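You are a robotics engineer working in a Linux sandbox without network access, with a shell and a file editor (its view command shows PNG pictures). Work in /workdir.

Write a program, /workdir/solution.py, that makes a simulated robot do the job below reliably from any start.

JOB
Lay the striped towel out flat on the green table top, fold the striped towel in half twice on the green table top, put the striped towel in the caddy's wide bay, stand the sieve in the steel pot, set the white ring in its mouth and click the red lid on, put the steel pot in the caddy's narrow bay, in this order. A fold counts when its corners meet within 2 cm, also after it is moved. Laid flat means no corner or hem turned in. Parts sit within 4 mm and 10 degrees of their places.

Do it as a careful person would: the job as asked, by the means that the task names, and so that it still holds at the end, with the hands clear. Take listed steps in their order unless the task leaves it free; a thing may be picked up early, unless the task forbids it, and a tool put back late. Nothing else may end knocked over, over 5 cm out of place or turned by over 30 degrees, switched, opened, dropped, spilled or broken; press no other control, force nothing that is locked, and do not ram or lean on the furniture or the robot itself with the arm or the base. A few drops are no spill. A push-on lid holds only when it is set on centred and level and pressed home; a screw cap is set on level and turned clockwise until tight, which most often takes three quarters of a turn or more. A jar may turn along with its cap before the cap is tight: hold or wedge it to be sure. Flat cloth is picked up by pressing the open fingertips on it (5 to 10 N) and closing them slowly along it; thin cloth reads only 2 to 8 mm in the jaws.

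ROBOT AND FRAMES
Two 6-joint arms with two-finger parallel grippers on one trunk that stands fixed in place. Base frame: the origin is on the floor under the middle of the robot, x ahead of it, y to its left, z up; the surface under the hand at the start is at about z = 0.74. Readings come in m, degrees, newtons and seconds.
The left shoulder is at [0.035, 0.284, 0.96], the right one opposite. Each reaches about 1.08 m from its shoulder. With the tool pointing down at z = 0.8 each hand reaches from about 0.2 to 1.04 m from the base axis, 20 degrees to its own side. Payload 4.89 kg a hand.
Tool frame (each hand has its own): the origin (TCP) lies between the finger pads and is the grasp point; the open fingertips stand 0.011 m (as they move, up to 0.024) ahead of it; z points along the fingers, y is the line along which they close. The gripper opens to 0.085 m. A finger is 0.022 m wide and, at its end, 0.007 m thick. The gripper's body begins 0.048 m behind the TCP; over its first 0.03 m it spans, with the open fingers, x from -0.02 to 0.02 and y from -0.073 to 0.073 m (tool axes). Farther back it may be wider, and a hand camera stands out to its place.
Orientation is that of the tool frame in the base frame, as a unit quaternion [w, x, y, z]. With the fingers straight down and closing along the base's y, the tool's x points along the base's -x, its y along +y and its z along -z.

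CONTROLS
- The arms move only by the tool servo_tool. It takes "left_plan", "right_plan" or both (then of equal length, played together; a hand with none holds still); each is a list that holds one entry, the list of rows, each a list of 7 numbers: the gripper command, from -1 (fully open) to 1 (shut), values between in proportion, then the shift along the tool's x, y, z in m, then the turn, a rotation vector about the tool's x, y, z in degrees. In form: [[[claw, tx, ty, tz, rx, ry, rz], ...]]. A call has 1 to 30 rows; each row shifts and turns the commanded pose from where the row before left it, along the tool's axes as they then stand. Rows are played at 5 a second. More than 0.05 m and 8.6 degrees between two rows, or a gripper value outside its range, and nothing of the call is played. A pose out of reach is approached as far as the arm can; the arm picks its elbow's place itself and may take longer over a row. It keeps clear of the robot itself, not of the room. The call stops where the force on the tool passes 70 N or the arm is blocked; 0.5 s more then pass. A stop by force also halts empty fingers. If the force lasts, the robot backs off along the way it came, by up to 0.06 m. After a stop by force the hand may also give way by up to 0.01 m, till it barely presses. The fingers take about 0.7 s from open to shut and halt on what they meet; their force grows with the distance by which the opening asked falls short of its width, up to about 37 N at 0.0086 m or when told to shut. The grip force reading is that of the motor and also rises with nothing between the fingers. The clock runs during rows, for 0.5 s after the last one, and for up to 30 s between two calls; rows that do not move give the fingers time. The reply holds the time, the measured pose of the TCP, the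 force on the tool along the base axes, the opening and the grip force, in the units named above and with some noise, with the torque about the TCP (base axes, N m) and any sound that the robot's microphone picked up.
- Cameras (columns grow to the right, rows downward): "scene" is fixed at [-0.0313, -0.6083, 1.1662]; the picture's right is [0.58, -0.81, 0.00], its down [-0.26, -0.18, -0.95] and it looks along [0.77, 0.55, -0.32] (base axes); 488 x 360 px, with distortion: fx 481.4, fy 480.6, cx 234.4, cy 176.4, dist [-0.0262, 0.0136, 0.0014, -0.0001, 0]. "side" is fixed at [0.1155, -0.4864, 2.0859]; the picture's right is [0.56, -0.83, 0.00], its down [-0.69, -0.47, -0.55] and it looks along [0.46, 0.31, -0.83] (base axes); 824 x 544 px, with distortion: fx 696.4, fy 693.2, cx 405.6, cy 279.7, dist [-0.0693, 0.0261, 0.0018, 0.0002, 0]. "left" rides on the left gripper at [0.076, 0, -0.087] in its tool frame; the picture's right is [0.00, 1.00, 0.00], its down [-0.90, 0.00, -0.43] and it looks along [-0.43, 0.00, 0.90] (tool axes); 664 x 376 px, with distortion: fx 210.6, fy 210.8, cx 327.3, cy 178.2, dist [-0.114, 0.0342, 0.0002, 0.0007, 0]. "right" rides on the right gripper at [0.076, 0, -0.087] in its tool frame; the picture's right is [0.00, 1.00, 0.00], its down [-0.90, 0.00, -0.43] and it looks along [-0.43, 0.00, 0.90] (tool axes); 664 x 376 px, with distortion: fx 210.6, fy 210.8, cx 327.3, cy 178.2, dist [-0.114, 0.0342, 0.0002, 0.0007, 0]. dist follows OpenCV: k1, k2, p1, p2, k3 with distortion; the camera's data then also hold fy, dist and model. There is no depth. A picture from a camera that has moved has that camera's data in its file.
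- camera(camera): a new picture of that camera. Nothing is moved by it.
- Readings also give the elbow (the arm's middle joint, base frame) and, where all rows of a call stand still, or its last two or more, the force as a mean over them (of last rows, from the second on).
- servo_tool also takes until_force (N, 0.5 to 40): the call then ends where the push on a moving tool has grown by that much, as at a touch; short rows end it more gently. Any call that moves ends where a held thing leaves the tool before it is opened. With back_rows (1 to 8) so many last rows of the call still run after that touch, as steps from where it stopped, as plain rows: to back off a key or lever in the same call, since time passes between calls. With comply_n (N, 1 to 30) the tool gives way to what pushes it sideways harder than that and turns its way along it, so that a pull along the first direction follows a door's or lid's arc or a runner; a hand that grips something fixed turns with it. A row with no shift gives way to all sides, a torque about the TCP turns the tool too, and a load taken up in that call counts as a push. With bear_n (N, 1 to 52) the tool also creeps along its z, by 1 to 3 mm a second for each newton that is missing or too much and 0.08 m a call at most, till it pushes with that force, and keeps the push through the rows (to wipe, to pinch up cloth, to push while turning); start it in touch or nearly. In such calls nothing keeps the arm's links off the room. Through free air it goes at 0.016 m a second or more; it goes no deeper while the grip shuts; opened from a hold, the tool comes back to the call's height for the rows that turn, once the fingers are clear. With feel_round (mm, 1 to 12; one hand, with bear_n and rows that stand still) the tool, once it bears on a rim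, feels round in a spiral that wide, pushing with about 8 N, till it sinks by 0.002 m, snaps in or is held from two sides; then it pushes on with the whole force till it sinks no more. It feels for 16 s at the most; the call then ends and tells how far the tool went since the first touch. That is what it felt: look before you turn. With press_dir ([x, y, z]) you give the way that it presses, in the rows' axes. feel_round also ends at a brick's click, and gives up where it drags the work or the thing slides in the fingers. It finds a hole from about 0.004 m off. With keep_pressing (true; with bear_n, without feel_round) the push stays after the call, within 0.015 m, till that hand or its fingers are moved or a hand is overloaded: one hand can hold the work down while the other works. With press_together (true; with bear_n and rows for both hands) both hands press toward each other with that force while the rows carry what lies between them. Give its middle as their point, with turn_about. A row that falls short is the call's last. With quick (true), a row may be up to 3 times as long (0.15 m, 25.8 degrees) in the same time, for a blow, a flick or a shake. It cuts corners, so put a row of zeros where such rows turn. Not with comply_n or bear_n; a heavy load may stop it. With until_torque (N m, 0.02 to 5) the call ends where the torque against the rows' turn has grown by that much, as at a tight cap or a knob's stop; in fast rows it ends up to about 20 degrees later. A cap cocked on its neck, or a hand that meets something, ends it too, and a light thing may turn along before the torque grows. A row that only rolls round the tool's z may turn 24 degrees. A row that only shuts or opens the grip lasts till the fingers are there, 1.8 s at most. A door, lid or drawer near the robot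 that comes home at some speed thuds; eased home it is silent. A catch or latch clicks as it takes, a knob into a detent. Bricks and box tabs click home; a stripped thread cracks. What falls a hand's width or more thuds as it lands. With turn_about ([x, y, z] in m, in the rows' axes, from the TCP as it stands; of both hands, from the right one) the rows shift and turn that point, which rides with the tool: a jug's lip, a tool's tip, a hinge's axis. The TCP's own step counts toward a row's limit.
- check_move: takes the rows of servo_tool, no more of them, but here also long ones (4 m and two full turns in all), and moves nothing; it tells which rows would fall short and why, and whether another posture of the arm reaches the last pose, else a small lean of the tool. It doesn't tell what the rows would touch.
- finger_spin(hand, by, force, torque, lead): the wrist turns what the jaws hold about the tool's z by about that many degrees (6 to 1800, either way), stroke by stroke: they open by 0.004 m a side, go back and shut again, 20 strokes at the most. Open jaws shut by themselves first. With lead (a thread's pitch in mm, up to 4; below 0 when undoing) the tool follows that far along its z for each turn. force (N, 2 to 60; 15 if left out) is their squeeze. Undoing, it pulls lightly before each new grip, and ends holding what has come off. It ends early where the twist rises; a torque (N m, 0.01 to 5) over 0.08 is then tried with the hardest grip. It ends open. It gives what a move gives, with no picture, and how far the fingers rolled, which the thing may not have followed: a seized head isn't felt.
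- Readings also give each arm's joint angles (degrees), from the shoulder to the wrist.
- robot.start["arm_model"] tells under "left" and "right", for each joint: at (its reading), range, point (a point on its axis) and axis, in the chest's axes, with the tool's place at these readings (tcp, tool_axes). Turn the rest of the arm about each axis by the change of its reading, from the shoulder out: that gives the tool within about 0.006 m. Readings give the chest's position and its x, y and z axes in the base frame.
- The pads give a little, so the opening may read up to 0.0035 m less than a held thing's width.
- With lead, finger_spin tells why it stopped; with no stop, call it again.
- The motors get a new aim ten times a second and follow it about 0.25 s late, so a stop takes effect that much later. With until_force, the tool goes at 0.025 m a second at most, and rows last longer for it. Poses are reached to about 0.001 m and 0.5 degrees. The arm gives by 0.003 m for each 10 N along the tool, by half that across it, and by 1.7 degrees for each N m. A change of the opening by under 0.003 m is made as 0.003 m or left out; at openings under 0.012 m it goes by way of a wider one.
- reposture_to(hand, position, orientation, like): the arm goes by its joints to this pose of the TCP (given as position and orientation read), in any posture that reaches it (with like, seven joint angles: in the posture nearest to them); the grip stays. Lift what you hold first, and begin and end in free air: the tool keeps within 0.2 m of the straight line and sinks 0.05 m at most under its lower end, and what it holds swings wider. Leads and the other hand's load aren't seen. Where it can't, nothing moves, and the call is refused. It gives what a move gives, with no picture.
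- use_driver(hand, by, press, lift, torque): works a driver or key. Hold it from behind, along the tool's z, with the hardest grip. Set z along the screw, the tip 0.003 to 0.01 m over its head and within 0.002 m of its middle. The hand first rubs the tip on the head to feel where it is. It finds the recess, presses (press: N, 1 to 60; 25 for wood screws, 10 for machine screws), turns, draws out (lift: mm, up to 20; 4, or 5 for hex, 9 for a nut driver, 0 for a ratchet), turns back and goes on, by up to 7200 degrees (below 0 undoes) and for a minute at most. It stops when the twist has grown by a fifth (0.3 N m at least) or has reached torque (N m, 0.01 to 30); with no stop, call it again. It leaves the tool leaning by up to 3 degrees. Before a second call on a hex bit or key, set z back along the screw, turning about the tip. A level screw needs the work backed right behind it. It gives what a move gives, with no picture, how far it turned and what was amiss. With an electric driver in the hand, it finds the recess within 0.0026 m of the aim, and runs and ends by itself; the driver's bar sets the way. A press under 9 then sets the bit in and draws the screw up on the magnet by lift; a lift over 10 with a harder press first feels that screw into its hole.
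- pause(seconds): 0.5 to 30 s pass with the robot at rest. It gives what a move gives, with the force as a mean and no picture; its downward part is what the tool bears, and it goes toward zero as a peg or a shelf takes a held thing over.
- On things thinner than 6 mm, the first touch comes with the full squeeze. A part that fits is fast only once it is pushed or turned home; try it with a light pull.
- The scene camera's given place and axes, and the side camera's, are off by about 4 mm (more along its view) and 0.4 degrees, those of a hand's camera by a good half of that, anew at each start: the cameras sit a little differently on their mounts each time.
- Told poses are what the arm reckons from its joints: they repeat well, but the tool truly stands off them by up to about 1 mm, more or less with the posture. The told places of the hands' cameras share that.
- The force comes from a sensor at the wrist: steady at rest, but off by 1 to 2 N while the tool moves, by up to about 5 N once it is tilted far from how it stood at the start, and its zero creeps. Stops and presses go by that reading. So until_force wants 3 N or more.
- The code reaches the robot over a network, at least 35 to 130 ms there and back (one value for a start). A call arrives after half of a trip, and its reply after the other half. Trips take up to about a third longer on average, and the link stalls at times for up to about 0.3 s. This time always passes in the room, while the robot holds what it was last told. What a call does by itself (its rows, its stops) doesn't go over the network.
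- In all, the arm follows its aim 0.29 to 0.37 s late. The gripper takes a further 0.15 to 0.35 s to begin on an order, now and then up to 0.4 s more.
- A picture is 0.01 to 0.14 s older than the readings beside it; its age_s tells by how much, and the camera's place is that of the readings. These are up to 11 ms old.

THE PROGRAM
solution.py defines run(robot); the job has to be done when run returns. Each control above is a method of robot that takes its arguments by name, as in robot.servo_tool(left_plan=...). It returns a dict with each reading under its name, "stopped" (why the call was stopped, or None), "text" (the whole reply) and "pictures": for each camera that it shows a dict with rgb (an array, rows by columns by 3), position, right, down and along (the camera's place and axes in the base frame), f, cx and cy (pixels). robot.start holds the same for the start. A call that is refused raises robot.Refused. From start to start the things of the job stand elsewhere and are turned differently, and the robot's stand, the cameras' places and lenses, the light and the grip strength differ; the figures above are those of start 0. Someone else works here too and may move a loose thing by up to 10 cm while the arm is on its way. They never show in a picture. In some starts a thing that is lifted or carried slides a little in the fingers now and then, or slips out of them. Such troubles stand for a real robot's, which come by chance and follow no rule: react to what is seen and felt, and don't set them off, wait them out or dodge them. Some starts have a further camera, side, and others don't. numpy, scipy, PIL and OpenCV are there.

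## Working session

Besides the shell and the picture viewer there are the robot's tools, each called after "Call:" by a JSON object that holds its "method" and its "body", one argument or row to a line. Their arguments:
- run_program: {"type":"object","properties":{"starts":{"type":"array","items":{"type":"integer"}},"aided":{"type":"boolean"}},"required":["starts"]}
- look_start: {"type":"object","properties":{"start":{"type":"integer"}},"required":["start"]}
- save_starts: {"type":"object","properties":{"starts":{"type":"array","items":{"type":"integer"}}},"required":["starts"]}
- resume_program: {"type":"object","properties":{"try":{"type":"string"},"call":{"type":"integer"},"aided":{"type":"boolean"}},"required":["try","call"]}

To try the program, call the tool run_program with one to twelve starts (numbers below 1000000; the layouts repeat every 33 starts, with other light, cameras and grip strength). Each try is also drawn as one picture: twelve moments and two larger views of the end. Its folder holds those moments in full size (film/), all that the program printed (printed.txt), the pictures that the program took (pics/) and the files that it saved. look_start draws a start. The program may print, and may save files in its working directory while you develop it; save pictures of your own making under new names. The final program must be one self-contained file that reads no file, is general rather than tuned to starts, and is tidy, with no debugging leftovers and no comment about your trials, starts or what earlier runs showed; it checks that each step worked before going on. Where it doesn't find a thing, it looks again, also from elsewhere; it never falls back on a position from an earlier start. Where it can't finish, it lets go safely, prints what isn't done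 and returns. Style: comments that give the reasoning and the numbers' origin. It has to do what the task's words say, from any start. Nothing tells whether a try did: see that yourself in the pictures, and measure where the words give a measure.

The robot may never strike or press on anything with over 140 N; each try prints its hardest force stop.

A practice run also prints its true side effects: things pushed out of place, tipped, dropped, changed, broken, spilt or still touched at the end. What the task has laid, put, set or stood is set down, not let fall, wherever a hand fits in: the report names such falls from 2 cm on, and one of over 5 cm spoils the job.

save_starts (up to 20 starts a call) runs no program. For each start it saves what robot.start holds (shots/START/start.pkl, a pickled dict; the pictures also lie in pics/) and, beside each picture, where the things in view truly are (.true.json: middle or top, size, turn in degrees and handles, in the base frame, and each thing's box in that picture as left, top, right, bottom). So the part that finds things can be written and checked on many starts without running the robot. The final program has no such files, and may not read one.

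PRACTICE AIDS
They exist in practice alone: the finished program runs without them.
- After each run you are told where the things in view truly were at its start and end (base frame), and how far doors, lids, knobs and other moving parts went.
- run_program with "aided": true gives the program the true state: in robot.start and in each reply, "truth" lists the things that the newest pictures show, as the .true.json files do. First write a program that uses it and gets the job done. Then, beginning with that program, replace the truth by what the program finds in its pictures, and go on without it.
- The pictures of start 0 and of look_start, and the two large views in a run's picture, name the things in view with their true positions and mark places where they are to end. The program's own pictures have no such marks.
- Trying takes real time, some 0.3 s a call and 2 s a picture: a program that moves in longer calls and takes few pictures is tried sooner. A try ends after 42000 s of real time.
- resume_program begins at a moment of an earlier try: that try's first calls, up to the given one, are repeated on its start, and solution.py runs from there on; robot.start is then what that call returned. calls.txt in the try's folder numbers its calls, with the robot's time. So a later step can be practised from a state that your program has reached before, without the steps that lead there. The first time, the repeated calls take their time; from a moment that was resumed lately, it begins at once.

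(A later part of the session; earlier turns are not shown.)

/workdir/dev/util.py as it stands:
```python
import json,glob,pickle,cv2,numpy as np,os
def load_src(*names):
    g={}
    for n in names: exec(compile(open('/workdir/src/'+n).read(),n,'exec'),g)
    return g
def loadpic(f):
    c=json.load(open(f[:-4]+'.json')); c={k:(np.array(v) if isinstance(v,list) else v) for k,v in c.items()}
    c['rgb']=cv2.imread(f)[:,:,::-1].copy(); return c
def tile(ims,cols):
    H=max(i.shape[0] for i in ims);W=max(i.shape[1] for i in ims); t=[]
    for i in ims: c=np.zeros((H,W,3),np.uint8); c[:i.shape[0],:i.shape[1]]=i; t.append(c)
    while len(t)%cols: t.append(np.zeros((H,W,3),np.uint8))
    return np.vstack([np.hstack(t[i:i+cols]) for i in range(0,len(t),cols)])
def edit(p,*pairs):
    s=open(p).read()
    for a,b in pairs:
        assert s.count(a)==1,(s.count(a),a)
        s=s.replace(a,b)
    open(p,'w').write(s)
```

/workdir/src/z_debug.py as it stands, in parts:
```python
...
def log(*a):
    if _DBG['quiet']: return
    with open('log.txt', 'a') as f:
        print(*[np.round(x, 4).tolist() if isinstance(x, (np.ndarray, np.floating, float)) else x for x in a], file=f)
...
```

```bash
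cd /workdir; cat src/a_geom.py src/e_parts_see.py
```

```text
import cv2
import numpy as np
from scipy.spatial.transform import Rotation

# ----------------------------------------------------------------------------------------------
# Geometry. Lengths are in m, angles in degrees, all in the base frame.
# ----------------------------------------------------------------------------------------------

HANDS = ("left", "right")
TABLE_Z = 0.74                     # given with the task; every contact with the top is made by force
UP = np.array([0.0, 0.0, 1.0])
DOWN = np.diag([-1.0, 1.0, -1.0])  # fingers down, closing along y, camera on the robot's side
OPEN = 0.085
EYE = np.array([0.076, 0.0, -0.087])    # a hand's camera in its tool frame

# From the arm model: where each arm's first axis meets shoulder height, the sideways offset of the
# wrist, the two wrist links (the second with the hand), the upper arm and the forearm.
ARM_BASE = {"left": np.array([0.06, 0.42, 0.96]), "right": np.array([0.06, -0.42, 0.96])}
WRIST_OFFSET, WRIST_LINK, HAND_LENGTH = 0.127, 0.1, 0.242
UPPER_ARM, FOREARM = 0.425, 0.392
ARM_SPAN = 0.805                   # keeps the elbow some 20 degrees short of straight


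class Trouble(Exception):
    """A step can't be finished; the text says what is amiss."""


def unit(v):
    v = np.asarray(v, float)
    return v / max(np.linalg.norm(v), 1e-9)


def dist(a, b):
    return float(np.linalg.norm(np.asarray(a, float) - np.asarray(b, float)))


def heading(deg):
    return np.array([np.cos(np.radians(deg)), np.sin(np.radians(deg))])


def bearing(v):
    return float(np.degrees(np.arctan2(v[1], v[0])))


def across(v):
    """v turned a quarter turn anticlockwise."""
    return np.array([-v[1], v[0]])


def wrap(deg, period=360.0):
    return (deg + period / 2) % period - period / 2


def at(xy, z):
    return np.array([xy[0], xy[1], z], float)


def turn(axis, deg):
    return Rotation.from_rotvec(unit(axis) * np.radians(deg)).as_matrix()


def hand_axes(yaw=0.0, lean=0.0, toward=None):
    """Fingers down, turned by yaw, then leant so that they point to the bearing `toward`.

    Without `toward` the lean is about the closing line, which keeps both fingertips level.
    """
    h = heading(yaw if toward is None else toward)
    return turn([h[1], -h[0], 0], lean) @ turn(UP, yaw) @ DOWN


def tip_length(opening):
    """How far the fingertips stand ahead of the TCP: a 57 mm link, fitted to 0.011 and 0.024."""
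    s = opening / 2 / 0.057 - 0.11
    return 0.024 - 0.057 * (1 - np.sqrt(1 - s * s))


def radial(hand, p):
    return bearing(np.asarray(p)[:2] - ARM_BASE[hand][:2])


def arm_heading(hand, p):
    """The bearing of upper arm and forearm; the wrist stands off their plane, toward the other arm."""
    swing = np.degrees(np.arcsin(min(1.0, WRIST_OFFSET / dist(p[:2], ARM_BASE[hand][:2]))))
    return radial(hand, p) + (swing if hand == "left" else -swing)


def arm_plane(hand, p, axes):
    """For a pose of the TCP: the way from shoulder to wrist, and the wrist's link, as (ahead, up)."""
    wrist = np.asarray(p) - HAND_LENGTH * axes[:, 2]
    along = heading(arm_heading(hand, wrist))
    link = unit(np.cross(axes[:, 2], at(across(along), 0)))
    return [np.array([v[:2] @ along, v[2]]) for v in (wrist - ARM_BASE[hand] - WRIST_LINK * link, link)]


def reaches(hand, p, axes, spare=0.0):
    """Whether upper arm and forearm span the way to the wrist for this pose of the TCP."""
    return dist(arm_plane(hand, p, axes)[0], 0) < ARM_SPAN + spare


def wrist_pitch(hand, p, axes):
    """The angle of the wrist's first joint for this pose of the TCP; the joint ends at 273 degrees."""
    way, link = arm_plane(hand, p, axes)
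    span = dist(way, 0)
    inner = np.arccos(min(1, (FOREARM ** 2 + span ** 2 - UPPER_ARM ** 2) / (2 * FOREARM * span)))
    return 90 - bearing(way) + np.degrees(inner) + bearing(link)


def within_reach(hand, p, axes, spare=0.0):
    """The axes, leant away from the shoulder by as little as it takes to get to p."""
    pivot = at(-across(heading(radial(hand, p))), 0)
    for lean in range(90):
        if reaches(hand, p, turn(pivot, lean) @ axes, spare):
            return turn(pivot, lean) @ axes
    return axes


def carry_pose(hand, p, yaw=0.0):
    """The most upright pose at p."""
    return np.array(p, float), within_reach(hand, p, hand_axes(yaw))


def view_pose(hand, xy, height):
    """The most upright pose that points at xy on the table from as far off as `height` is."""
    pivot = at(-across(heading(radial(hand, xy))), 0)
    for lean in range(60):
        axes = turn(pivot, lean) @ DOWN
        p = at(xy, TABLE_Z) - (height - TABLE_Z) * axes[:, 2]
        if reaches(hand, p, axes):
            break
    return p, axes


def tilt_and_yaw(hand, p, axes):
    """An orientation as its tilt from straight down (a rotation vector) and its yaw. The last joint
    turns 175 degrees to each side of the arm's own heading, so the yaw is counted from there."""
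    tilt = unit(np.cross(-UP, axes[:, 2])) * np.arccos(np.clip(-axes[2, 2], -1, 1))
    upright = Rotation.from_rotvec(-tilt).as_matrix() @ axes
    ahead = arm_heading(hand, p)
    return tilt, ahead + wrap(bearing(upright[:, 1]) - 90 - ahead)


def project(picture, points):
    """Pixels of points in a picture; NaN behind the camera or far outside its field."""
    d = np.asarray(points, float) - picture["position"]
    depth = d @ picture["along"]
    depth = np.where(depth > 1e-3, depth, np.nan)
    x, y = d @ picture["right"] / depth, d @ picture["down"] / depth
    k1, k2, p1, p2, k3 = picture["dist"]
    r2 = x * x + y * y
    k = np.where(r2 < 4.5, 1 + r2 * (k1 + r2 * (k2 + r2 * k3)), np.nan)
    u = x * k + 2 * p1 * x * y + p2 * (r2 + 2 * x * x)
    v = y * k + p1 * (r2 + 2 * y * y) + 2 * p2 * x * y
    return np.stack([picture["cx"] + picture["f"] * u, picture["cy"] + picture["fy"] * v], -1)


# ----------------------------------------------------------------------------------------------
# Seeing the round parts and the caddy
# ----------------------------------------------------------------------------------------------

class Part:
    """A round part. `face` is the height of the circle that outlines it from above, `width` what
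    the jaws close on, and `bite` how far the fingertips go down past its top."""

    def __init__(self, name, radius, face, height, width, bite):
        self.name, self.radius, self.face = name, radius, face
        self.height, self.width, self.bite = height, width, bite


# Measured on the parts. The sieve is held by its knob; the ring by its 8 mm flange alone, so that
# the fingertips stay over the pot's rim.
SIEVE = Part("sieve", 0.019, 0.006, 0.049, 0.012, 0.007)
RING = Part("ring", 0.024, 0.014, 0.014, 0.048, 0.0065)
LID = Part("lid", 0.027, 0.021, 0.021, 0.054, 0.015)
POT = Part("pot", 0.024, 0.056, 0.056, 0.048, 0.025)

# The caddy's outer size, rim and floor heights, and its divider and bays as offsets from its middle.
CADDY_SIZE, CADDY_RIM, CADDY_FLOOR = 0.26, 0.032, 0.005
DIVIDER, NARROW_BAY, WIDE_BAY = 0.0525, 0.09, -0.037
WIDE_BAY_SIZE = (0.248, 0.174)

# The right hand works no further left than this, well away from the parked left one.
RIGHT_HANDS_SIDE = 0.15


def around(xy, half):
    return xy[0] - half, xy[0] + half, xy[1] - half, xy[1] + half


def band_share(view, layer, inner, outer):
    """For every place, the share of the band between two radii round it that lies on the layer."""
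    n = int(view.px(outer)) + 1
    r = np.hypot(*np.mgrid[-n:n + 1, -n:n + 1]) * view.cell
    kernel = ((r >= inner) & (r <= outer)).astype(np.float32)
    share = cv2.filter2D(layer.astype(np.float32), -1, kernel / kernel.sum(), borderType=cv2.BORDER_CONSTANT)
    return np.clip(share, 0, 1)


def spot(picture, part, foot=TABLE_Z):
    """Where a part with its foot at that height is, to about 2 mm, or None.

    It is a disc of its own size and colour. The ring is light and has a hole. The pot has a grey rim
    round whatever it mirrors. Glare may bleach the sieve's disc, but some brass always shows.
    """
    view = Map(picture, foot + part.face, around(picture["position"], 0.33), 0.0015)
    grey = view.seen & (view.green > -0.9) & (view.green < 0.55) & (np.abs(view.warm) < 0.33)
    other = view.seen & ~view.table & ~view.red
    colour, r = {SIEVE: other, POT: other, LID: view.seen & view.red, RING: grey & (view.light > -0.1)}[part], part.radius

    def share(layer, inner, outer, enough=1.0):
        return np.minimum(1, band_share(view, layer, inner, outer) / enough)

    score = share(colour, r - 0.0045, r - 0.0015) * share(~(grey if part is POT else colour), r + 0.002, r + 0.007)
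    score *= share(~colour, 0, 0.45 * r, 0.3) if part is RING else share(colour, 0, 0.45 * r) ** 3
    if part is POT:
        score *= share(grey, r - 0.003, r - 0.001)
    if part is SIEVE:
        score *= share(view.brass, 0, 0.03, 0.03)
    if part is not LID:
        score *= share(view.table, r + 0.002, r + 0.012, 0.6)
    best = np.unravel_index(score.argmax(), score.shape)
    return view.place(best) if score[best] > 0.5 else None


def centre(picture, part, xy, foot=TABLE_Z):
    """The middle of the part's outline to about 0.2 mm, in a picture from right above it.

    Along each ray the edge is where the colour has gone half the way from the part's to the table's.
    The mix of channels is about zero for any grey, so that highlights on metal don't move the edge.
    """
    mix = cv2.GaussianBlur(picture["rgb"].astype(np.float32), (0, 0), 0.5) @ np.float32(
        [1, -0.9, 0] if part is SIEVE else [0.5, -1, 0.5])
    rays = np.array([heading(a) for a in range(0, 360, 4)])
    radii = part.radius + np.linspace(-0.003, 0.004, 36)
    for _ in range(3):
        points = np.dstack([xy + rays[:, None] * radii[:, None], np.full((len(rays), len(radii)), foot + part.face)])
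        profile = cv2.remap(mix, np.nan_to_num(project(picture, points)).astype(np.float32), None, cv2.INTER_LINEAR)
        inside, outside = profile[:, :5].mean(1), profile[:, -6:].mean(1)
        step = np.maximum(inside - outside, 1e-3)
        edge = radii[0] + np.clip((profile - outside[:, None]) / step[:, None], 0, 1).mean(1) * np.ptp(radii)
        # Rays that end on the floor or on a neighbour have less contrast, and are left out.
        good = step > 0.5 * np.median(step)
        model = np.column_stack([rays, np.ones(len(rays))])
        for _ in range(3):
            fit = np.linalg.lstsq(model[good], edge[good], rcond=None)[0]
            miss = np.abs(model @ fit - edge)
            good &= miss <= 3 * np.median(miss[good]) + 1e-4
        xy = xy + fit[:2]
    log('centre', part.name, xy, fit[2], good.mean(), miss[good].std())  #DBG
    return xy


class Caddy:
    """The caddy in a picture from above it: a brown square on the table, with a divider off its middle."""

    def __init__(self, picture):
        self.picture = picture
        view = Map(picture, TABLE_Z + CADDY_RIM, (0.5, 1.26, -0.6, RIGHT_HANDS_SIDE + 0.1))
        wood = view.seen & (view.warm > 0.45) & (np.abs(view.green - 0.1) < 0.5) & view.top()
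        squares = []
        for blob in blobs(grow(shrink(wood, 1), 1), 0.01 / view.cell ** 2):
            middle, size, angle = cv2.minAreaRect(outline(blob).astype(np.float32))
            squares.append((np.abs(np.array(size) * view.cell - CADDY_SIZE).max(), middle, angle))
        miss, middle, angle = min(squares, default=(1, None, None))
        log('caddy', miss)  #DBG
        self.found = bool(squares)
        self.whole = miss < 0.012
        if not self.found:
            return
        self.centre = view.place(middle)
        offsets, along = np.meshgrid(DIVIDER + np.linspace(-0.014, 0.014, 15), np.linspace(-0.1, 0.1, 50))

        def ridge(side):
            """How strongly a light line with dark flanks runs across the caddy on that side."""
            xy = self.centre + offsets[..., None] * side + along[..., None] * across(side)
            return np.ptp(np.median(view.sample(view.light, xy), 0)) * (view.sample(wood, xy).mean() > 0.5)

        self.narrow_side = max((heading(angle + a) for a in range(0, 360, 90)), key=ridge)
        log('caddy', self.centre, self.narrow_side, np.array([ridge(heading(angle + a)) for a in range(0, 360, 90)]))  #DBG
        self.narrow_bay = self.centre + NARROW_BAY * self.narrow_side
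        self.wide_bay = self.centre + WIDE_BAY * self.narrow_side

    def holds(self, places):
        """Whether all these places are within the wide bay's walls."""
        offsets = (places - self.wide_bay) @ np.array([across(self.narrow_side), self.narrow_side]).T
        return bool((np.abs(offsets) < np.array(WIDE_BAY_SIZE) / 2 + 0.004).all())

    def rim(self):
        corners = [self.centre + CADDY_SIZE / 2 ** 0.5 * heading(bearing(self.narrow_side) + a) for a in range(45, 406, 90)]
        return np.concatenate([np.linspace(a, b, 27) for a, b in zip(corners, corners[1:])])
```

```bash
cd /workdir; cat src/f_parts.py; python3 dev/story.py 037
```

```text
# ----------------------------------------------------------------------------------------------
# Putting the pot together, with the right hand
# ----------------------------------------------------------------------------------------------

EYE_HEIGHT = 0.18       # of the camera over what it measures; the held sieve then clears the pot by 3 cm

# Where each part's foot is once it is in place, over the pot's own foot: the sieve on the pot's floor,
# the ring with its skirt in the mouth, the lid over the ring.
SEAT = {SIEVE: 0.004, RING: 0.05, LID: 0.047}


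class PotJob:
    def __init__(self, arms):
        self.arms = arms
        self.bias = np.zeros(2)         # the camera's error, along the tool's x and y
        self.seen_at = {}
        self.caddy = None
        self.top = POT                  # the uppermost part of the pot as far as it is built
        self.picture = self.load = None
        self.offset = self.sunk = 0.0
        self.snapped = False

    def go(self, *way, **options):
        whole = self.arms.move({"right": list(way)}, **options)
        self.snapped |= any(word in self.arms.heard() for word in ("snap", "click"))
        return whole

    def yaw(self):
        return 45 + wrap(bearing(self.arms.aim["right"][1][:, 1]) - 135)

    def foot(self, part):
        return TABLE_Z + (SEAT.get(part, 0) if part is self.top else 0)

    # ---- looking

    def look_down(self, xy, z, yaw, opening=None):
        """A picture with the camera right over xy at height z."""
        p, axes = carry_pose("right", (xy[0], min(xy[1], RIGHT_HANDS_SIDE), z) - hand_axes(yaw) @ EYE, yaw)
        now = self.arms.aim["right"][0]
        rise = [To(at(now, min(p[2], TABLE_Z + 0.14)))] if now[2] < min(p[2], TABLE_Z + 0.14) - 0.01 else []
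        self.go(*rise, To(p, axes, opening), To(), quick=not self.load)
        self.picture = self.arms.picture("right")
        return self.picture

    def find_caddy(self):
        """The caddy, seen from just inside its near wall: from there its outline is its rim alone."""
        guesses = [self.caddy] if self.caddy else [Caddy(self.arms.robot.start["pictures"][h]) for h in HANDS[::-1]]
        places = [c.centre for c in guesses if c.found] + [(0.85, y) for y in (-0.25, 0.0)]
        for xy in places:
            for z in (1.12, 1.15):
                caddy = Caddy(self.look_down(np.array(xy) - [0.1, 0], z, 0, OPEN))
                if not caddy.found:
                    break
                self.caddy = caddy
                if caddy.whole and dist(caddy.centre, self.picture["position"][:2]) < 0.18:
                    return caddy
                xy = caddy.centre
        raise Trouble("the caddy wasn't found")

    def locate(self, part, yaw=None):
        """The part's middle, measured from right above it; it is searched for if it isn't where it was."""
        foot, yaw = self.foot(part), np.clip(self.yaw(), -90, 90) if yaw is None else yaw
        lookouts = [(0.68, -0.22), (0.7, -0.02), (0.66, -0.35), (0.8, -0.2), (0.78, 0.15)]
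        xy = self.seen_at.get(part)
        for _ in range(12):
            if xy is not None:
                picture = self.look_down(xy, foot + part.face + EYE_HEIGHT, yaw)
            elif lookouts:
                picture = self.look_down(lookouts.pop(0), TABLE_Z + 0.32, 0)
            else:
                break
            close, xy = xy is not None, spot(picture, part, foot)
            if close and xy is not None and dist(xy, picture["position"][:2]) < 0.012:
                self.seen_at[part] = centre(picture, part, xy, foot) - hand_axes(yaw)[:2, :2] @ self.bias
                dbg_part(part, self.seen_at[part])  #DBG
                return self.seen_at[part]
            if not close:
                for other in (SIEVE, RING, LID, POT):
                    place = spot(picture, other, self.foot(other))
                    self.seen_at[other] = self.seen_at.get(other) if place is None else place
        raise Trouble(f"the {part.name} wasn't found standing on the table")

    def calibrate(self):
        """The camera sits some 2 mm off its stated place. That error turns with the hand, so half the
        difference between two opposite looks at the pot gives it."""
        for _ in range(3):
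            places = [self.locate(POT, yaw) for yaw in (-90, 90)]
            if dist(*places) < 0.016:
                self.bias = hand_axes(90)[:2, :2].T @ (places[1] - places[0]) / 2
                self.seen_at[POT] = np.mean(places, 0)
                log('bias', self.bias)  #DBG
                return
        raise Trouble("the pot didn't stay where it was seen")

    def clear_yaw(self, part, xy):
        """The closing line that keeps the fingers' links (6.5 cm to each side) clear of the neighbours."""
        things = [(p, 0) for p in self.caddy.rim()]
        for other in (SIEVE, RING, LID, POT):
            place = spot(self.picture, other, self.foot(other))
            if place is not None and dist(place, xy) > 0.03:
                things.append((place, other.radius))

        def room(yaw):
            line = xy + np.outer(np.linspace(-0.055, 0.055, 12), heading(yaw + 90))
            gap = min(np.linalg.norm(line - p, axis=1).min() - r for p, r in things)
            return min(gap, 0.035) - 2e-5 * abs(yaw - self.yaw())

        return max(range(-90, 91, 10), key=room)

    # ---- handling

    def grip_height(self, part, foot):
        return foot + part.height - part.bite + tip_length(part.width)

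    def height(self):
        return self.arms.pose("right")[0][2]

    def holds(self, part):
        """The pads give, so the opening reads up to 3.5 mm under the width."""
        return -0.005 < self.arms.width("right") - part.width < 0.002

    def home_in(self, xy, z):
        """Takes out what the rows' rounding has left; the arm doesn't answer to less than 0.6 mm."""
        miss = at(xy, z) - self.arms.pose("right")[0]
        if np.abs(miss[:2]).max() > 0.0006:
            self.go(To(self.arms.aim["right"][0] + 0.8 * miss))

    def lower(self, z):
        """Goes straight down to z or to the first touch; True if there was no touch."""
        return self.go(To(self.arms.aim["right"][0] + (z - self.height()) * UP), until_force=4)

    def release(self, part):
        self.load = None
        # Inside the pot's 43 mm mouth the fingers have room to open by 5 mm.
        self.go(To(opening=part.width + (0.005 if part is SIEVE else 0.012)))
        self.go(To(at(self.arms.aim["right"][0], max(self.height() + 0.03, TABLE_Z + 0.11)), rows=3))

    def pick(self, part):
        xy = self.locate(part)
        axes, z = hand_axes(self.clear_yaw(part, xy)), self.grip_height(part, self.foot(part))
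        above = z + part.bite + 0.007
        self.go(To(at(xy, max(z + 0.06, TABLE_Z + 0.11)), axes, part.width + 0.016), To(at(xy, above), rows=2), To())
        self.home_in(xy, above)
        if self.lower(z):
            self.go(To(opening=part.width + 0.003), To(opening=0), To())
            if self.holds(part):
                # The jaws centre the part along their closing line; across it, it stays where it was.
                p, axes = self.arms.pose("right")
                self.load, self.offset = part, (xy - p[:2]) @ axes[:2, 0]
                self.sunk = z - p[2]
                return True
        self.release(part)
        return False

    def put_back(self, part):
        """Stands the held part where it was taken from."""
        xy, z = self.seen_at[part], self.grip_height(part, self.foot(part))
        self.go(To(at(self.arms.aim["right"][0], TABLE_Z + 0.15)), To(at(xy, TABLE_Z + 0.15)), To(at(xy, z + 0.02)))
        self.lower(z - 0.015)
        self.release(part)

    def let_go(self):
        if self.load:
            self.put_back(self.load)

    def set_on(self, part):
        """Lowers the held part onto the pot; True if it has gone down to its seat."""
        xy = self.locate(self.top)
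        if not self.holds(part):
            return False
        xy = xy - self.offset * self.arms.aim["right"][1][:2, 0]
        seat = self.grip_height(part, TABLE_Z + SEAT[part]) - self.sunk
        above = self.grip_height(part, self.foot(self.top) + self.top.height + 0.005)
        self.go(To(at(xy, above + 0.015)), To(at(xy, above), rows=2), To())
        self.home_in(xy, above)
        if part is SIEVE:
            # The fingers thicken 7 mm above their tips and would jam in the mouth, so they stop 4 mm
            # inside it, and the sieve settles the last 6 mm by itself.
            self.lower(seat + 0.006)
            log('gap', part.name, self.height() - seat)  #DBG
            return self.holds(part) and self.height() - seat < 0.01
        self.lower(seat - 0.004)
        log('gap', part.name, self.height() - seat)  #DBG
        # The play is under half a millimetre, so the way in is mostly found by feel; the lid has to
        # find it twice, over the ring and over the pot's rim.
        for _ in range(3):
            if self.holds(part) and 0.004 < self.height() - seat < 0.02:
                self.go(To(rows=5), bear_n=8, feel_round=3)
                log('gap felt', part.name, self.height() - seat)  #DBG
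        return self.holds(part) and self.height() - seat < 0.004

    def press(self, newtons):
        """Bears down, then takes back the arm's give of 0.3 mm for each newton."""
        self.go(To(rows=6), bear_n=newtons)
        self.go(To(self.arms.aim["right"][0] + 0.0003 * newtons * UP))

    def touch_top(self, opening, newtons):
        """Presses the fingertips on the uppermost part; gives how far it stands over its seat."""
        xy = self.seen_at[self.top]
        z = self.foot(self.top) + self.top.height + tip_length(opening)
        self.go(To(at(xy, z + 0.04), opening=opening), To(rows=4), To(at(xy, z + 0.012)))
        self.lower(z - 0.004)
        self.press(newtons)
        proud = self.height() - z
        log('proud', self.top.name, proud)  #DBG
        self.go(To(at(xy, z + 0.04)))
        return proud

    def fit(self, part, under):
        """Takes a part to its seat on the part under it, and checks it there."""
        for _ in range(6):
            if self.load is not part and not self.pick(part):
                continue
            self.top, self.snapped = under, False
            if not self.set_on(part):
                self.put_back(part) if self.holds(part) else self.release(part)
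                continue
            if part is LID:
                # It begins to slide in the jaws at about 30 N; more is given with the fingertips.
                self.press(22)
            self.release(part)
            if part is SIEVE:
                xy = self.locate(POT)
                knob = Map(self.picture, TABLE_Z + SEAT[SIEVE] + SIEVE.height, around(xy, 0.006), 0.0005)
                log('knob', (knob.warm > 0.27).mean())  #DBG
                if (knob.warm > 0.27).mean() > 0.3:
                    return
                continue
            self.top, self.seen_at[part] = part, self.seen_at[under]
            self.locate(part)
            # Opened by 32 mm, the fingertips stand on the ring's flange.
            if part is RING and self.touch_top(0.032, 8) < 0.002:
                return
            if part is LID and (self.snapped or self.touch_top(0, 50) < 0.002):
                return
        raise Trouble(f"the {part.name} isn't seated")

    def assemble(self):
        self.find_caddy()
        self.calibrate()
        for part, under in ((SIEVE, POT), (RING, POT), (LID, RING)):
            self.fit(part, under)
            dbg_parts(self.arms)  #DBG

    def stow(self):
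        """Lifts the pot by its lid, which also tries the lid, and stands it in the narrow bay."""
        foot = TABLE_Z + CADDY_FLOOR + SEAT[LID]
        for _ in range(4):
            caddy = self.find_caddy()
            if not self.pick(LID):
                continue
            floor = self.grip_height(LID, foot) - self.sunk
            xy, clear = caddy.narrow_bay - hand_axes(0)[:2, :2] @ self.bias, floor + CADDY_RIM + 0.01
            self.go(To(at(self.arms.aim["right"][0], clear), rows=3), To(at(xy, clear), rows=8), To())
            if not self.holds(LID):
                self.release(LID)
                continue
            if self.lower(floor - 0.006):
                # Nothing has met the floor, so the lid has come off by itself.
                self.seen_at[RING] = self.seen_at[LID]
                self.fit(LID, RING)
                continue
            log('floor', self.height() - floor)  #DBG
            if self.height() > floor + 0.012:
                self.put_back(LID)
                continue
            self.release(LID)
            place = spot(self.look_down(xy, foot + LID.face + EYE_HEIGHT, self.yaw()), LID, foot)
            dbg_parts(self.arms)  #DBG
            if place is not None and abs((place - xy) @ caddy.narrow_side) < 0.015:
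                return
        raise Trouble("the pot isn't in the narrow bay")
330 H p BLOCK p BLOCK p BLOCK p BLOCK H p BLOCK f e 
     FLAT[111]@235 e F1[135][5, 3] T e FOLD2[159](10) TURNED2[167](11) e STOWED[188](12)True BLOCK BLOCK BLOCK BLOCK DONE@458
331 H H p BLOCK f e 
     FLAT[61]@120 e F1[85][9, 6] T e FOLD2[109](15) H BLOCK p BLOCK p BLOCK p BLOCK H BLOCK H p BLOCK p BLOCK p H p BLOCK f e 
     FLAT[276]@562 e F1[300][2, 9] T e FOLD2[324](20) H BLOCK f e p p BLOCK H p slip H p BLOCK H p BLOCK p BLOCK H TROUBLE dev time limit@1002
332 H p BLOCK f e 
     FLAT[51]@97 e F1[75][2, 7] T e FOLD2[103](9) H BLOCK p BLOCK p BLOCK p BLOCK H p BLOCK f e 
     FLAT[201]@382 e F1[225][2, 3] T e FOLD2[253](10) TURNED2[261](9) e STOWED[282](11)True BLOCK BLOCK BLOCK BLOCK DONE@610
333 H REACH H BLOCK p BLOCK p BLOCK f e 
     FLAT[69]@143 e F1[93][5, 22] T e FOLD2[119](23) H BLOCK p BLOCK p BLOCK f p f e f e 
     FLAT[212]@399 e F1[237][3, 26] T e e FOLD2[280](86) H H BLOCK H BLOCK p BLOCK f e p BLOCK f e f e 
     FLAT[409]@771 e F1[433][10, 27] T e FOLD2[459](23) TURNED2[467](22) e STOWED[488](22)True BLOCK BLOCK BLOCK BLOCK DONE@997
334 H BLOCK f e 
     FLAT[42]@81 e F1[66][6, 6] T e FOLD2[90](8) TURNED2[98](7) e STOWED[119](10)True BLOCK BLOCK BLOCK BLOCK DONE@322
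335 H p BLOCK f e 
     FLAT[52]@102 e F1[76][9, 2] T e FOLD2[102](11) TURNED2[110](10) e STOWED[131](11)True BLOCK BLOCK BLOCK BLOCK BLOCK BLOCK DONE@351
336 H p BLOCK p f e 
     FLAT[60]@123 e F1[84][11, 5] T e FOLD2[112](13) H BLOCK f e f e f e H p BLOCK f e 
     FLAT[242]@453 e F1[267][2, 10] T e FOLD2[293](11) H BLOCK p BLOCK p BLOCK p BLOCK p BLOCK H p BLOCK f e 
     FLAT[398]@772 e F1[422][2, 7] T e FOLD2[450](11) TURNED2[458](11) e STOWED[479](10)True BLOCK BLOCK BLOCK TROUBLE dev time limit@1002
337 H p BLOCK f e 
     FLAT[51]@103 e F1[75][4, 3] T e FOLD2[99](8) TURNED2[107](8) e STOWED[128](7)True BLOCK BLOCK BLOCK BLOCK DONE@344
338 H p BLOCK f e 
     FLAT[52]@104 e F1[76][4, 8] T e FOLD2[100](8) TURNED2[108](8) e STOWED[129](8)True BLOCK BLOCK BLOCK BLOCK DONE@337
339 H p BLOCK f e 
     FLAT[52]@95 e F1[76][11, 5] T e FOLD2[104](17) H p BLOCK f e 
     FLAT[154]@266 e F1[178][5, 2] T e FOLD2[204](12) TURNED2[212](11) e STOWED[233](12)True BLOCK BLOCK BLOCK BLOCK DONE@493
340 H p BLOCK f e 
     FLAT[51]@100 e F1[75][9, 3] T e FOLD2[101](13) H BLOCK p BLOCK p BLOCK H BLOCK p BLOCK p BLOCK f e f e H p f e p p BLOCK H p BLOCK p p BLOCK f e H p p p p H p BLOCK H BLOCK p BLOCK p BLOCK H TROUBLE dev time limit@1003
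341 H H p f e 
     FLAT[67]@138 e F1[91][9, 4] T e FOLD2[115](8) TURNED2[123](8) e STOWED[144](7)True BLOCK BLOCK BLOCK BLOCK DONE@379
```

```bash
cd /workdir; cat dev/seq.py; grep -n "shape? 1\|^hem\|^hang" runs/037_start340/log.txt 2>/dev/null | head -5; ls; ls */ | head -30
```

```text
# seq.py RUNDIR first last cols scale: montage of the looks, labelled with what was done next
import sys,re; sys.path.insert(0,'dev')
from util import *
d='runs/'+sys.argv[1]; a,b,cols,sc=int(sys.argv[2]),int(sys.argv[3]),int(sys.argv[4]),float(sys.argv[5])
lab={}; n=0
for l in open(d+'/log.txt'):
    m=re.match(r'\[(\d+)\] cam',l)
    if m: n=int(m[1])
    w=l.split()
    if w and w[0] in('hang','trail','fetch','FLAT','FOLD1','FOLD2','TURNED','STOWED'): lab[n]=lab.get(n,'')+' '+w[0]
    if w and w[0]=='hem': lab[n]=lab.get(n,'')+' '+{'faces':'faces','True':'pinchC','False':'pinch'}[w[1]]
ims=[]
for f in sorted(glob.glob(d+'/v*.png')):
    k=int(f.split('/v')[-1][:-4])
    if a<=k<=b:
        im=cv2.resize(cv2.imread(f)[:330],None,fx=sc,fy=sc,interpolation=cv2.INTER_AREA)
        cv2.putText(im,f'{k}'+lab.get(k,''),(3,im.shape[0]-5),0,0.45,(0,0,0),3); cv2.putText(im,f'{k}'+lab.get(k,''),(3,im.shape[0]-5),0,0.45,(0,255,255),1)
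        ims.append(im)
cv2.imwrite('dev/m.png',tile(ims,cols)); print(len(ims))
9:shape? 1 [0.0752, 0.1682, 0.2451, 0.2903] 0.0851 0.1888
11:hang [1.01, 0.298] 0.6471
33:shape? 1 [0.218, 0.218, 0.4921, 0.4921] 0.1506 0.0062
36:hem False [([0.896, 0.388], 0.0), ([0.674, 0.054], 0.88)] [(56, 0), (56, 0)]
49:shape? 1 [0.2725, 0.2776, 0.4032, 0.4124] 0.0083 0.0008
dev
pics
runs
shots
solution.py
src
start0
dev/:
base0.py
base1.py
bay.py
build.py
calib.py
calib2.py
chk.py
crop.py
d_towel_019.py
d_towel_020.py
d_towel_023.py
d_towel_024.py
d_towel_025.py
d_towel_026.py
d_towel_027.py
d_towel_033.py
d_towel_037.py
dbg_trials_026.py
e1.py
e2.py
e3.py
e4.py
e5.py
e6.py
e7.py
f1.py
f1b.py
f2.py
f2b.py
```

```bash
cd /workdir; python3 dev/seq.py 037_start340 100 480 6 0.5; grep "shape? 1\|^hem\|^hang" runs/037_start340/log.txt | cut -c1-130
```

```text
39
shape? 1 [0.0752, 0.1682, 0.2451, 0.2903] 0.0851 0.1888
hang [1.01, 0.298] 0.6471
shape? 1 [0.218, 0.218, 0.4921, 0.4921] 0.1506 0.0062
hem False [([0.896, 0.388], 0.0), ([0.674, 0.054], 0.88)] [(56, 0), (56, 0)]
shape? 1 [0.2725, 0.2776, 0.4032, 0.4124] 0.0083 0.0008
hem faces [0.6471, 0.3585] [0.6292, -0.0534]
shape? 1 [0.2729, 0.2744, 0.41, 0.4123] 0.0035 0.0014
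shape? 1 [0.1373, 0.1401, 0.4078, 0.4143] 0.0056 0.0031
hang [0.8611, 0.1207] 1.0
shape? 1 [0.2426, 0.2426, 0.4151, 0.4151] 0.1389 0.0013
hem False [([0.896, 0.326], 0.0), ([0.704, 0.012], 1.0)] [(59, 0), (59, 0)]
shape? 1 [0.2014, 0.2491, 0.2785, 0.3949] 0.1465 0.0025
hem False [([0.912, 0.362], 0.0), ([0.906, -0.028], 1.0)] [(-91, 0), (89, 8)]
shape? 1 [0.0795, 0.2211, 0.341, 0.3787] 0.0326 0.0003
hang [0.698, 0.0183] 1.0
shape? 1 [0.1747, 0.2493, 0.3261, 0.4238] 0.0356 0.0005
hem False [([0.659, 0.272], 1.0), ([0.814, -0.064], 0.0)] [(-65, 0), (115, 0)]
shape? 1 [0.2197, 0.2459, 0.4084, 0.4084] 0.0344 0.001
hem False [([0.644, 0.308], 1.0), ([0.728, -0.096], 0.0)] [(-78, 0), (102, 0)]
shape? 1 [0.1939, 0.267, 0.4082, 0.4167] 0.0208 0.0011
hem faces [0.6413, 0.3173] [0.679, -0.0849]
shape? 1 [0.2735, 0.2738, 0.4077, 0.4114] 0.0092 0.0013
hem faces [0.6507, 0.3694] [0.6432, -0.0416]
shape? 1 [0.2704, 0.2781, 0.4042, 0.4141] 0.009 0.003
hang [0.6343, -0.0641] 1.0
shape? 1 [0.2332, 0.2332, 0.496, 0.496] 0.1352 0.0032
hem True [([0.675, 0.249], 0.94), ([0.897, -0.102], 0.71)] [(-58, 0), (122, -24)]
shape? 1 [0.2346, 0.2429, 0.3933, 0.4158] 0.0105 0.0013
hem faces [0.6573, 0.3513] [0.678, -0.0614]
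shape? 1 [0.271, 0.277, 0.4096, 0.411] 0.0113 0.0015
hem True [([0.922, 0.352], 1.0), ([0.904, -0.057], 1.0)] [(-92, 0), (88, 2)]
shape? 1 [0.2705, 0.2722, 0.4089, 0.4137] 0.0113 0.0013
hem False [([0.658, 0.338], 0.0), ([0.664, -0.077], 0.92)] [(-89, 0), (91, 0)]
shape? 1 [0.2122, 0.2473, 0.4076, 0.4158] 0.0145 0.0022
hang [0.6832, 0.379] 1.0
shape? 1 [0.2209, 0.2209, 0.4842, 0.4842] 0.1173 0.0053
hem False [([0.882, 0.388], 0.0), ([0.672, 0.042], 0.52)] [(59, 0), (59, 0)]
shape? 1 [0.2574, 0.2779, 0.388, 0.4136] 0.0195 0.0013
hem True [([0.916, 0.354], 0.57), ([0.905, -0.053], 0.92)] [(-92, 0), (88, 2)]
shape? 1 [0.262, 0.2694, 0.398, 0.4121] 0.0164 0.0012
hem False [([0.632, 0.306], 0.0), ([0.648, -0.083], 0.94)] [(-88, 0), (92, 0)]
shape? 1 [0.2749, 0.2756, 0.4106, 0.4106] 0.016 0.0028
hem faces [0.6336, 0.3656] [0.65, -0.044]
shape? 1 [0.2697, 0.2779, 0.407, 0.4131] 0.0106 0.001
hang [0.6385, -0.0662] 1.0
shape? 1 [0.2338, 0.2338, 0.49, 0.49] 0.1363 0.005
hem True [([0.681, 0.246], 1.0), ([0.906, -0.101], 0.78)] [(-57, 0), (128, -22)]
shape? 1 [0.2709, 0.2757, 0.3981, 0.4074] 0.0122 0.001
hem True [([0.899, 0.359], 1.0), ([0.907, -0.042], 1.0)] [(-89, 0), (91, 6)]
shape? 1 [0.2694, 0.2731, 0.4002, 0.4122] 0.0144 0.001
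hem True [([0.897, 0.351], 1.0), ([0.902, -0.049], 0.57)] [(-89, 0), (91, 2)]
shape? 1 [0.272, 0.2721, 0.4049, 0.4132] 0.0146 0.001
hem True [([0.897, 0.347], 1.0), ([0.898, -0.058], 0.72)] [(-90, 0), (90, 0)]
shape? 1 [0.272, 0.2721, 0.406, 0.4116] 0.0128 0.001
hang [0.6299, 0.3566] 1.0
shape? 1 [0.221, 0.2337, 0.2513, 0.4781] 0.0354 0.0044
hem False [([0.659, 0.242], 1.0), ([0.886, -0.092], 0.0)] [(-56, 0), (124, -8)]
shape? 1 [0.272, 0.272, 0.408, 0.408] 0.2285 0.125
hang [0.888, -0.058] 0.0
shape? 1 [0.0243, 0.2219, 0.4185, 0.4885] 0.0236 0.0042
hem False [([0.872, 0.352], 0.0), ([0.905, -0.053], 0.82)] [(-85, 0), (95, 2)]
shape? 1 [0.0325, 0.2202, 0.3974, 0.4844] 0.02 0.0018
hem False [([0.886, 0.35], 0.0), ([0.912, -0.058], 0.88)] [(-86, 0), (94, 6)]
shape? 1 [0.1907, 0.1907, 0.4755, 0.4755] 0.1423 0.0032
hang [0.9, -0.054] 1.0
```

View /workdir/dev/m.png

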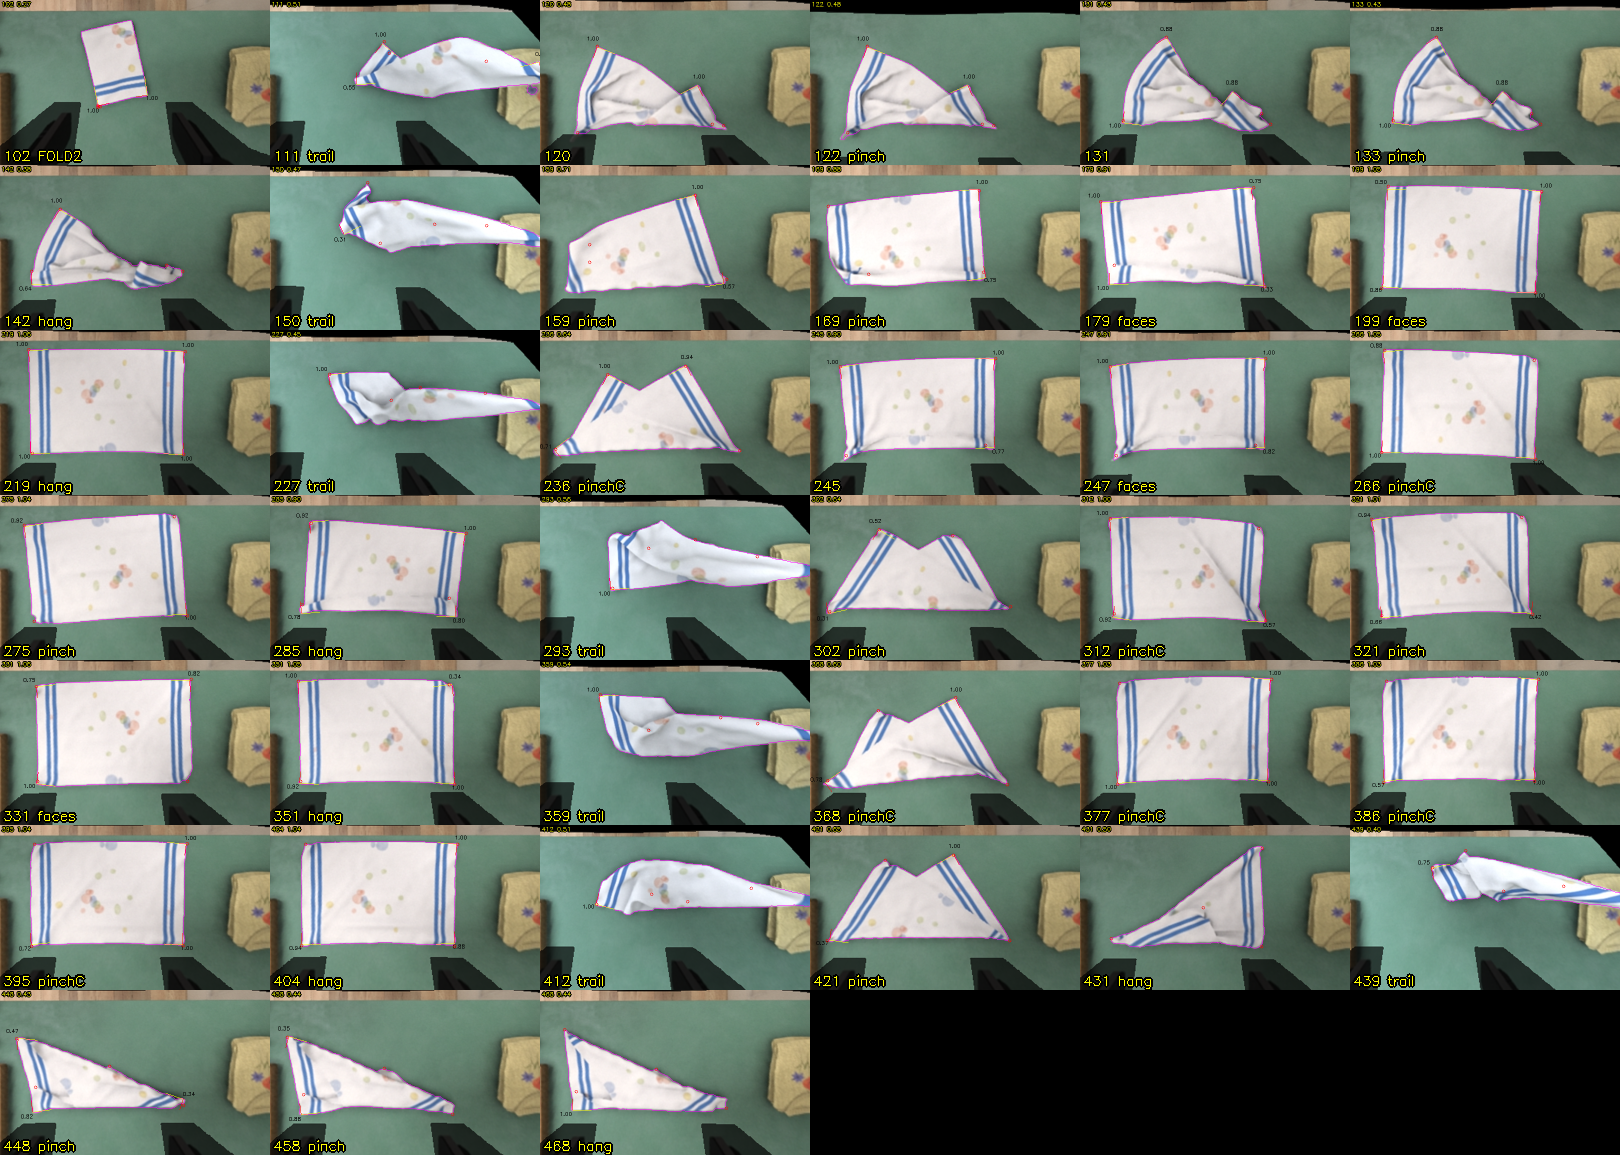

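```bash
cd /workdir; cat > dev/flatstat.py <<'E'
import re,glob,sys,ast,numpy as np
rows=[]
for d in sorted(glob.glob('runs/02[567]_start*')+glob.glob('runs/03[3789]_start*')+glob.glob('runs/04*_start*')):
    try: L=open(d+'/log.txt').read().split('\n')
    except: continue
    n=0; tr=None; last=None
    for i,l in enumerate(L):
        m=re.match(r'\[(\d+)\] cam',l)
        if m: n=int(m[1])
        if l.startswith('   TRUE [['):
            m=re.match(r'   TRUE (\[\[.*\]\]) open (\w+) top ([\d.]+).* (\[.*\])$',l); tr=(np.array(ast.literal_eval(m[1])),m[2],float(m[3]),ast.literal_eval(m[4]))
        if l.startswith('shape? 1'):
            m=re.match(r'shape\? 1 (\[.*\]) ([\d.]+)',l); s=ast.literal_eval(m[1]); mf=float(m[2])
            if s[0]>0.255 and s[2]>0.38 and mf<0.025 and tr:
                nxt=next((x for x in L[i+1:] if x.startswith(('FLAT','hem','hang','FOLD'))),'')
                r=(d[5:],n,np.round(np.array(s)*1000).astype(int).tolist(),round(mf*1000,1),tr[1],round((tr[2]-.74)*1000),np.round((tr[0][:,2]-.74)*1000).astype(int).tolist(),tr[3][:4],nxt[:9])
                if not rows or rows[-1][:2]!=r[:2]: rows.append(r)
if __name__=='__main__':
    sel=[r for r in rows if r[-1].startswith('FLAT')]
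    print(len(sel),'accepted'); 
    print('long diff',sorted(r[2][3]-r[2][2] for r in sel)); print('short diff',sorted(r[2][1]-r[2][0] for r in sel)); print('misfit',sorted(r[3] for r in sel))
    for r in sel:
        if r[2][3]-r[2][2]>9 or r[4]!='True' or r[3]>7.5: print(*r)
    print('not open among near-flat')
    import collections
    print(collections.Counter((r[4],int(r[3]//2*2)) for r in rows))
E
python3 dev/flatstat.py
```

```text
Traceback (most recent call last):
  File "/workdir/dev/flatstat.py", line 11, in <module>
    m=re.match(r'   TRUE (\[\[.*\]\]) open (\w+) top ([\d.]+).* (\[.*\])$',l); tr=(np.array(ast.literal_eval(m[1])),m[2],float(m[3]),ast.literal_eval(m[4]))
                                                                                                             ~^^^
TypeError: 'NoneType' object is not subscriptable
```

```bash
cd /workdir; grep -h "TRUE \[\[" runs/037_start333/log.txt | sed -n '5p;40p'; grep -h "TRUE \[\[" runs/025_start198/log.txt | sed -n '5p'; python3 -c "
import json;print([x for x in json.load(open('shots/0/pics/000_left.true.json')) if 'towel' in str(x)][:1])" 2>&1 | cut -c1-900; ls shots/0 shots/0/pics
```

```text
   TRUE [[0.912, -0.039, 0.759], [0.679, 0.073, 0.741], [0.831, 0.348, 0.741], [0.813, 0.316, 0.741]] open 0.55 top 0.767 d01,23,03,12,02,13 [259, 37, 369, 314, 396, 277]
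   TRUE [[0.685, 0.338, 0.775], [0.901, 0.396, 0.741], [0.643, 0.119, 0.763], [0.864, -0.017, 0.754]] open 0.55 top 0.775 d01,23,03,12,02,13 [226, 260, 398, 379, 223, 415]
   TRUE [[0.636, -0.022, 0.744], [0.874, -0.045, 0.754], [0.848, 0.367, 0.742], [0.695, 0.387, 0.741]] open 0.82 top 0.757 d01,23,03,12,02,13 [239, 154, 413, 413, 443, 468]
[]
shots/0:
pics
start.pkl

shots/0/pics:
000_left.json
000_left.png
000_left.true.json
000_right.json
000_right.png
000_right.true.json
000_scene.json
000_scene.png
000_scene.true.json
000_side.json
000_side.png
000_side.true.json
```

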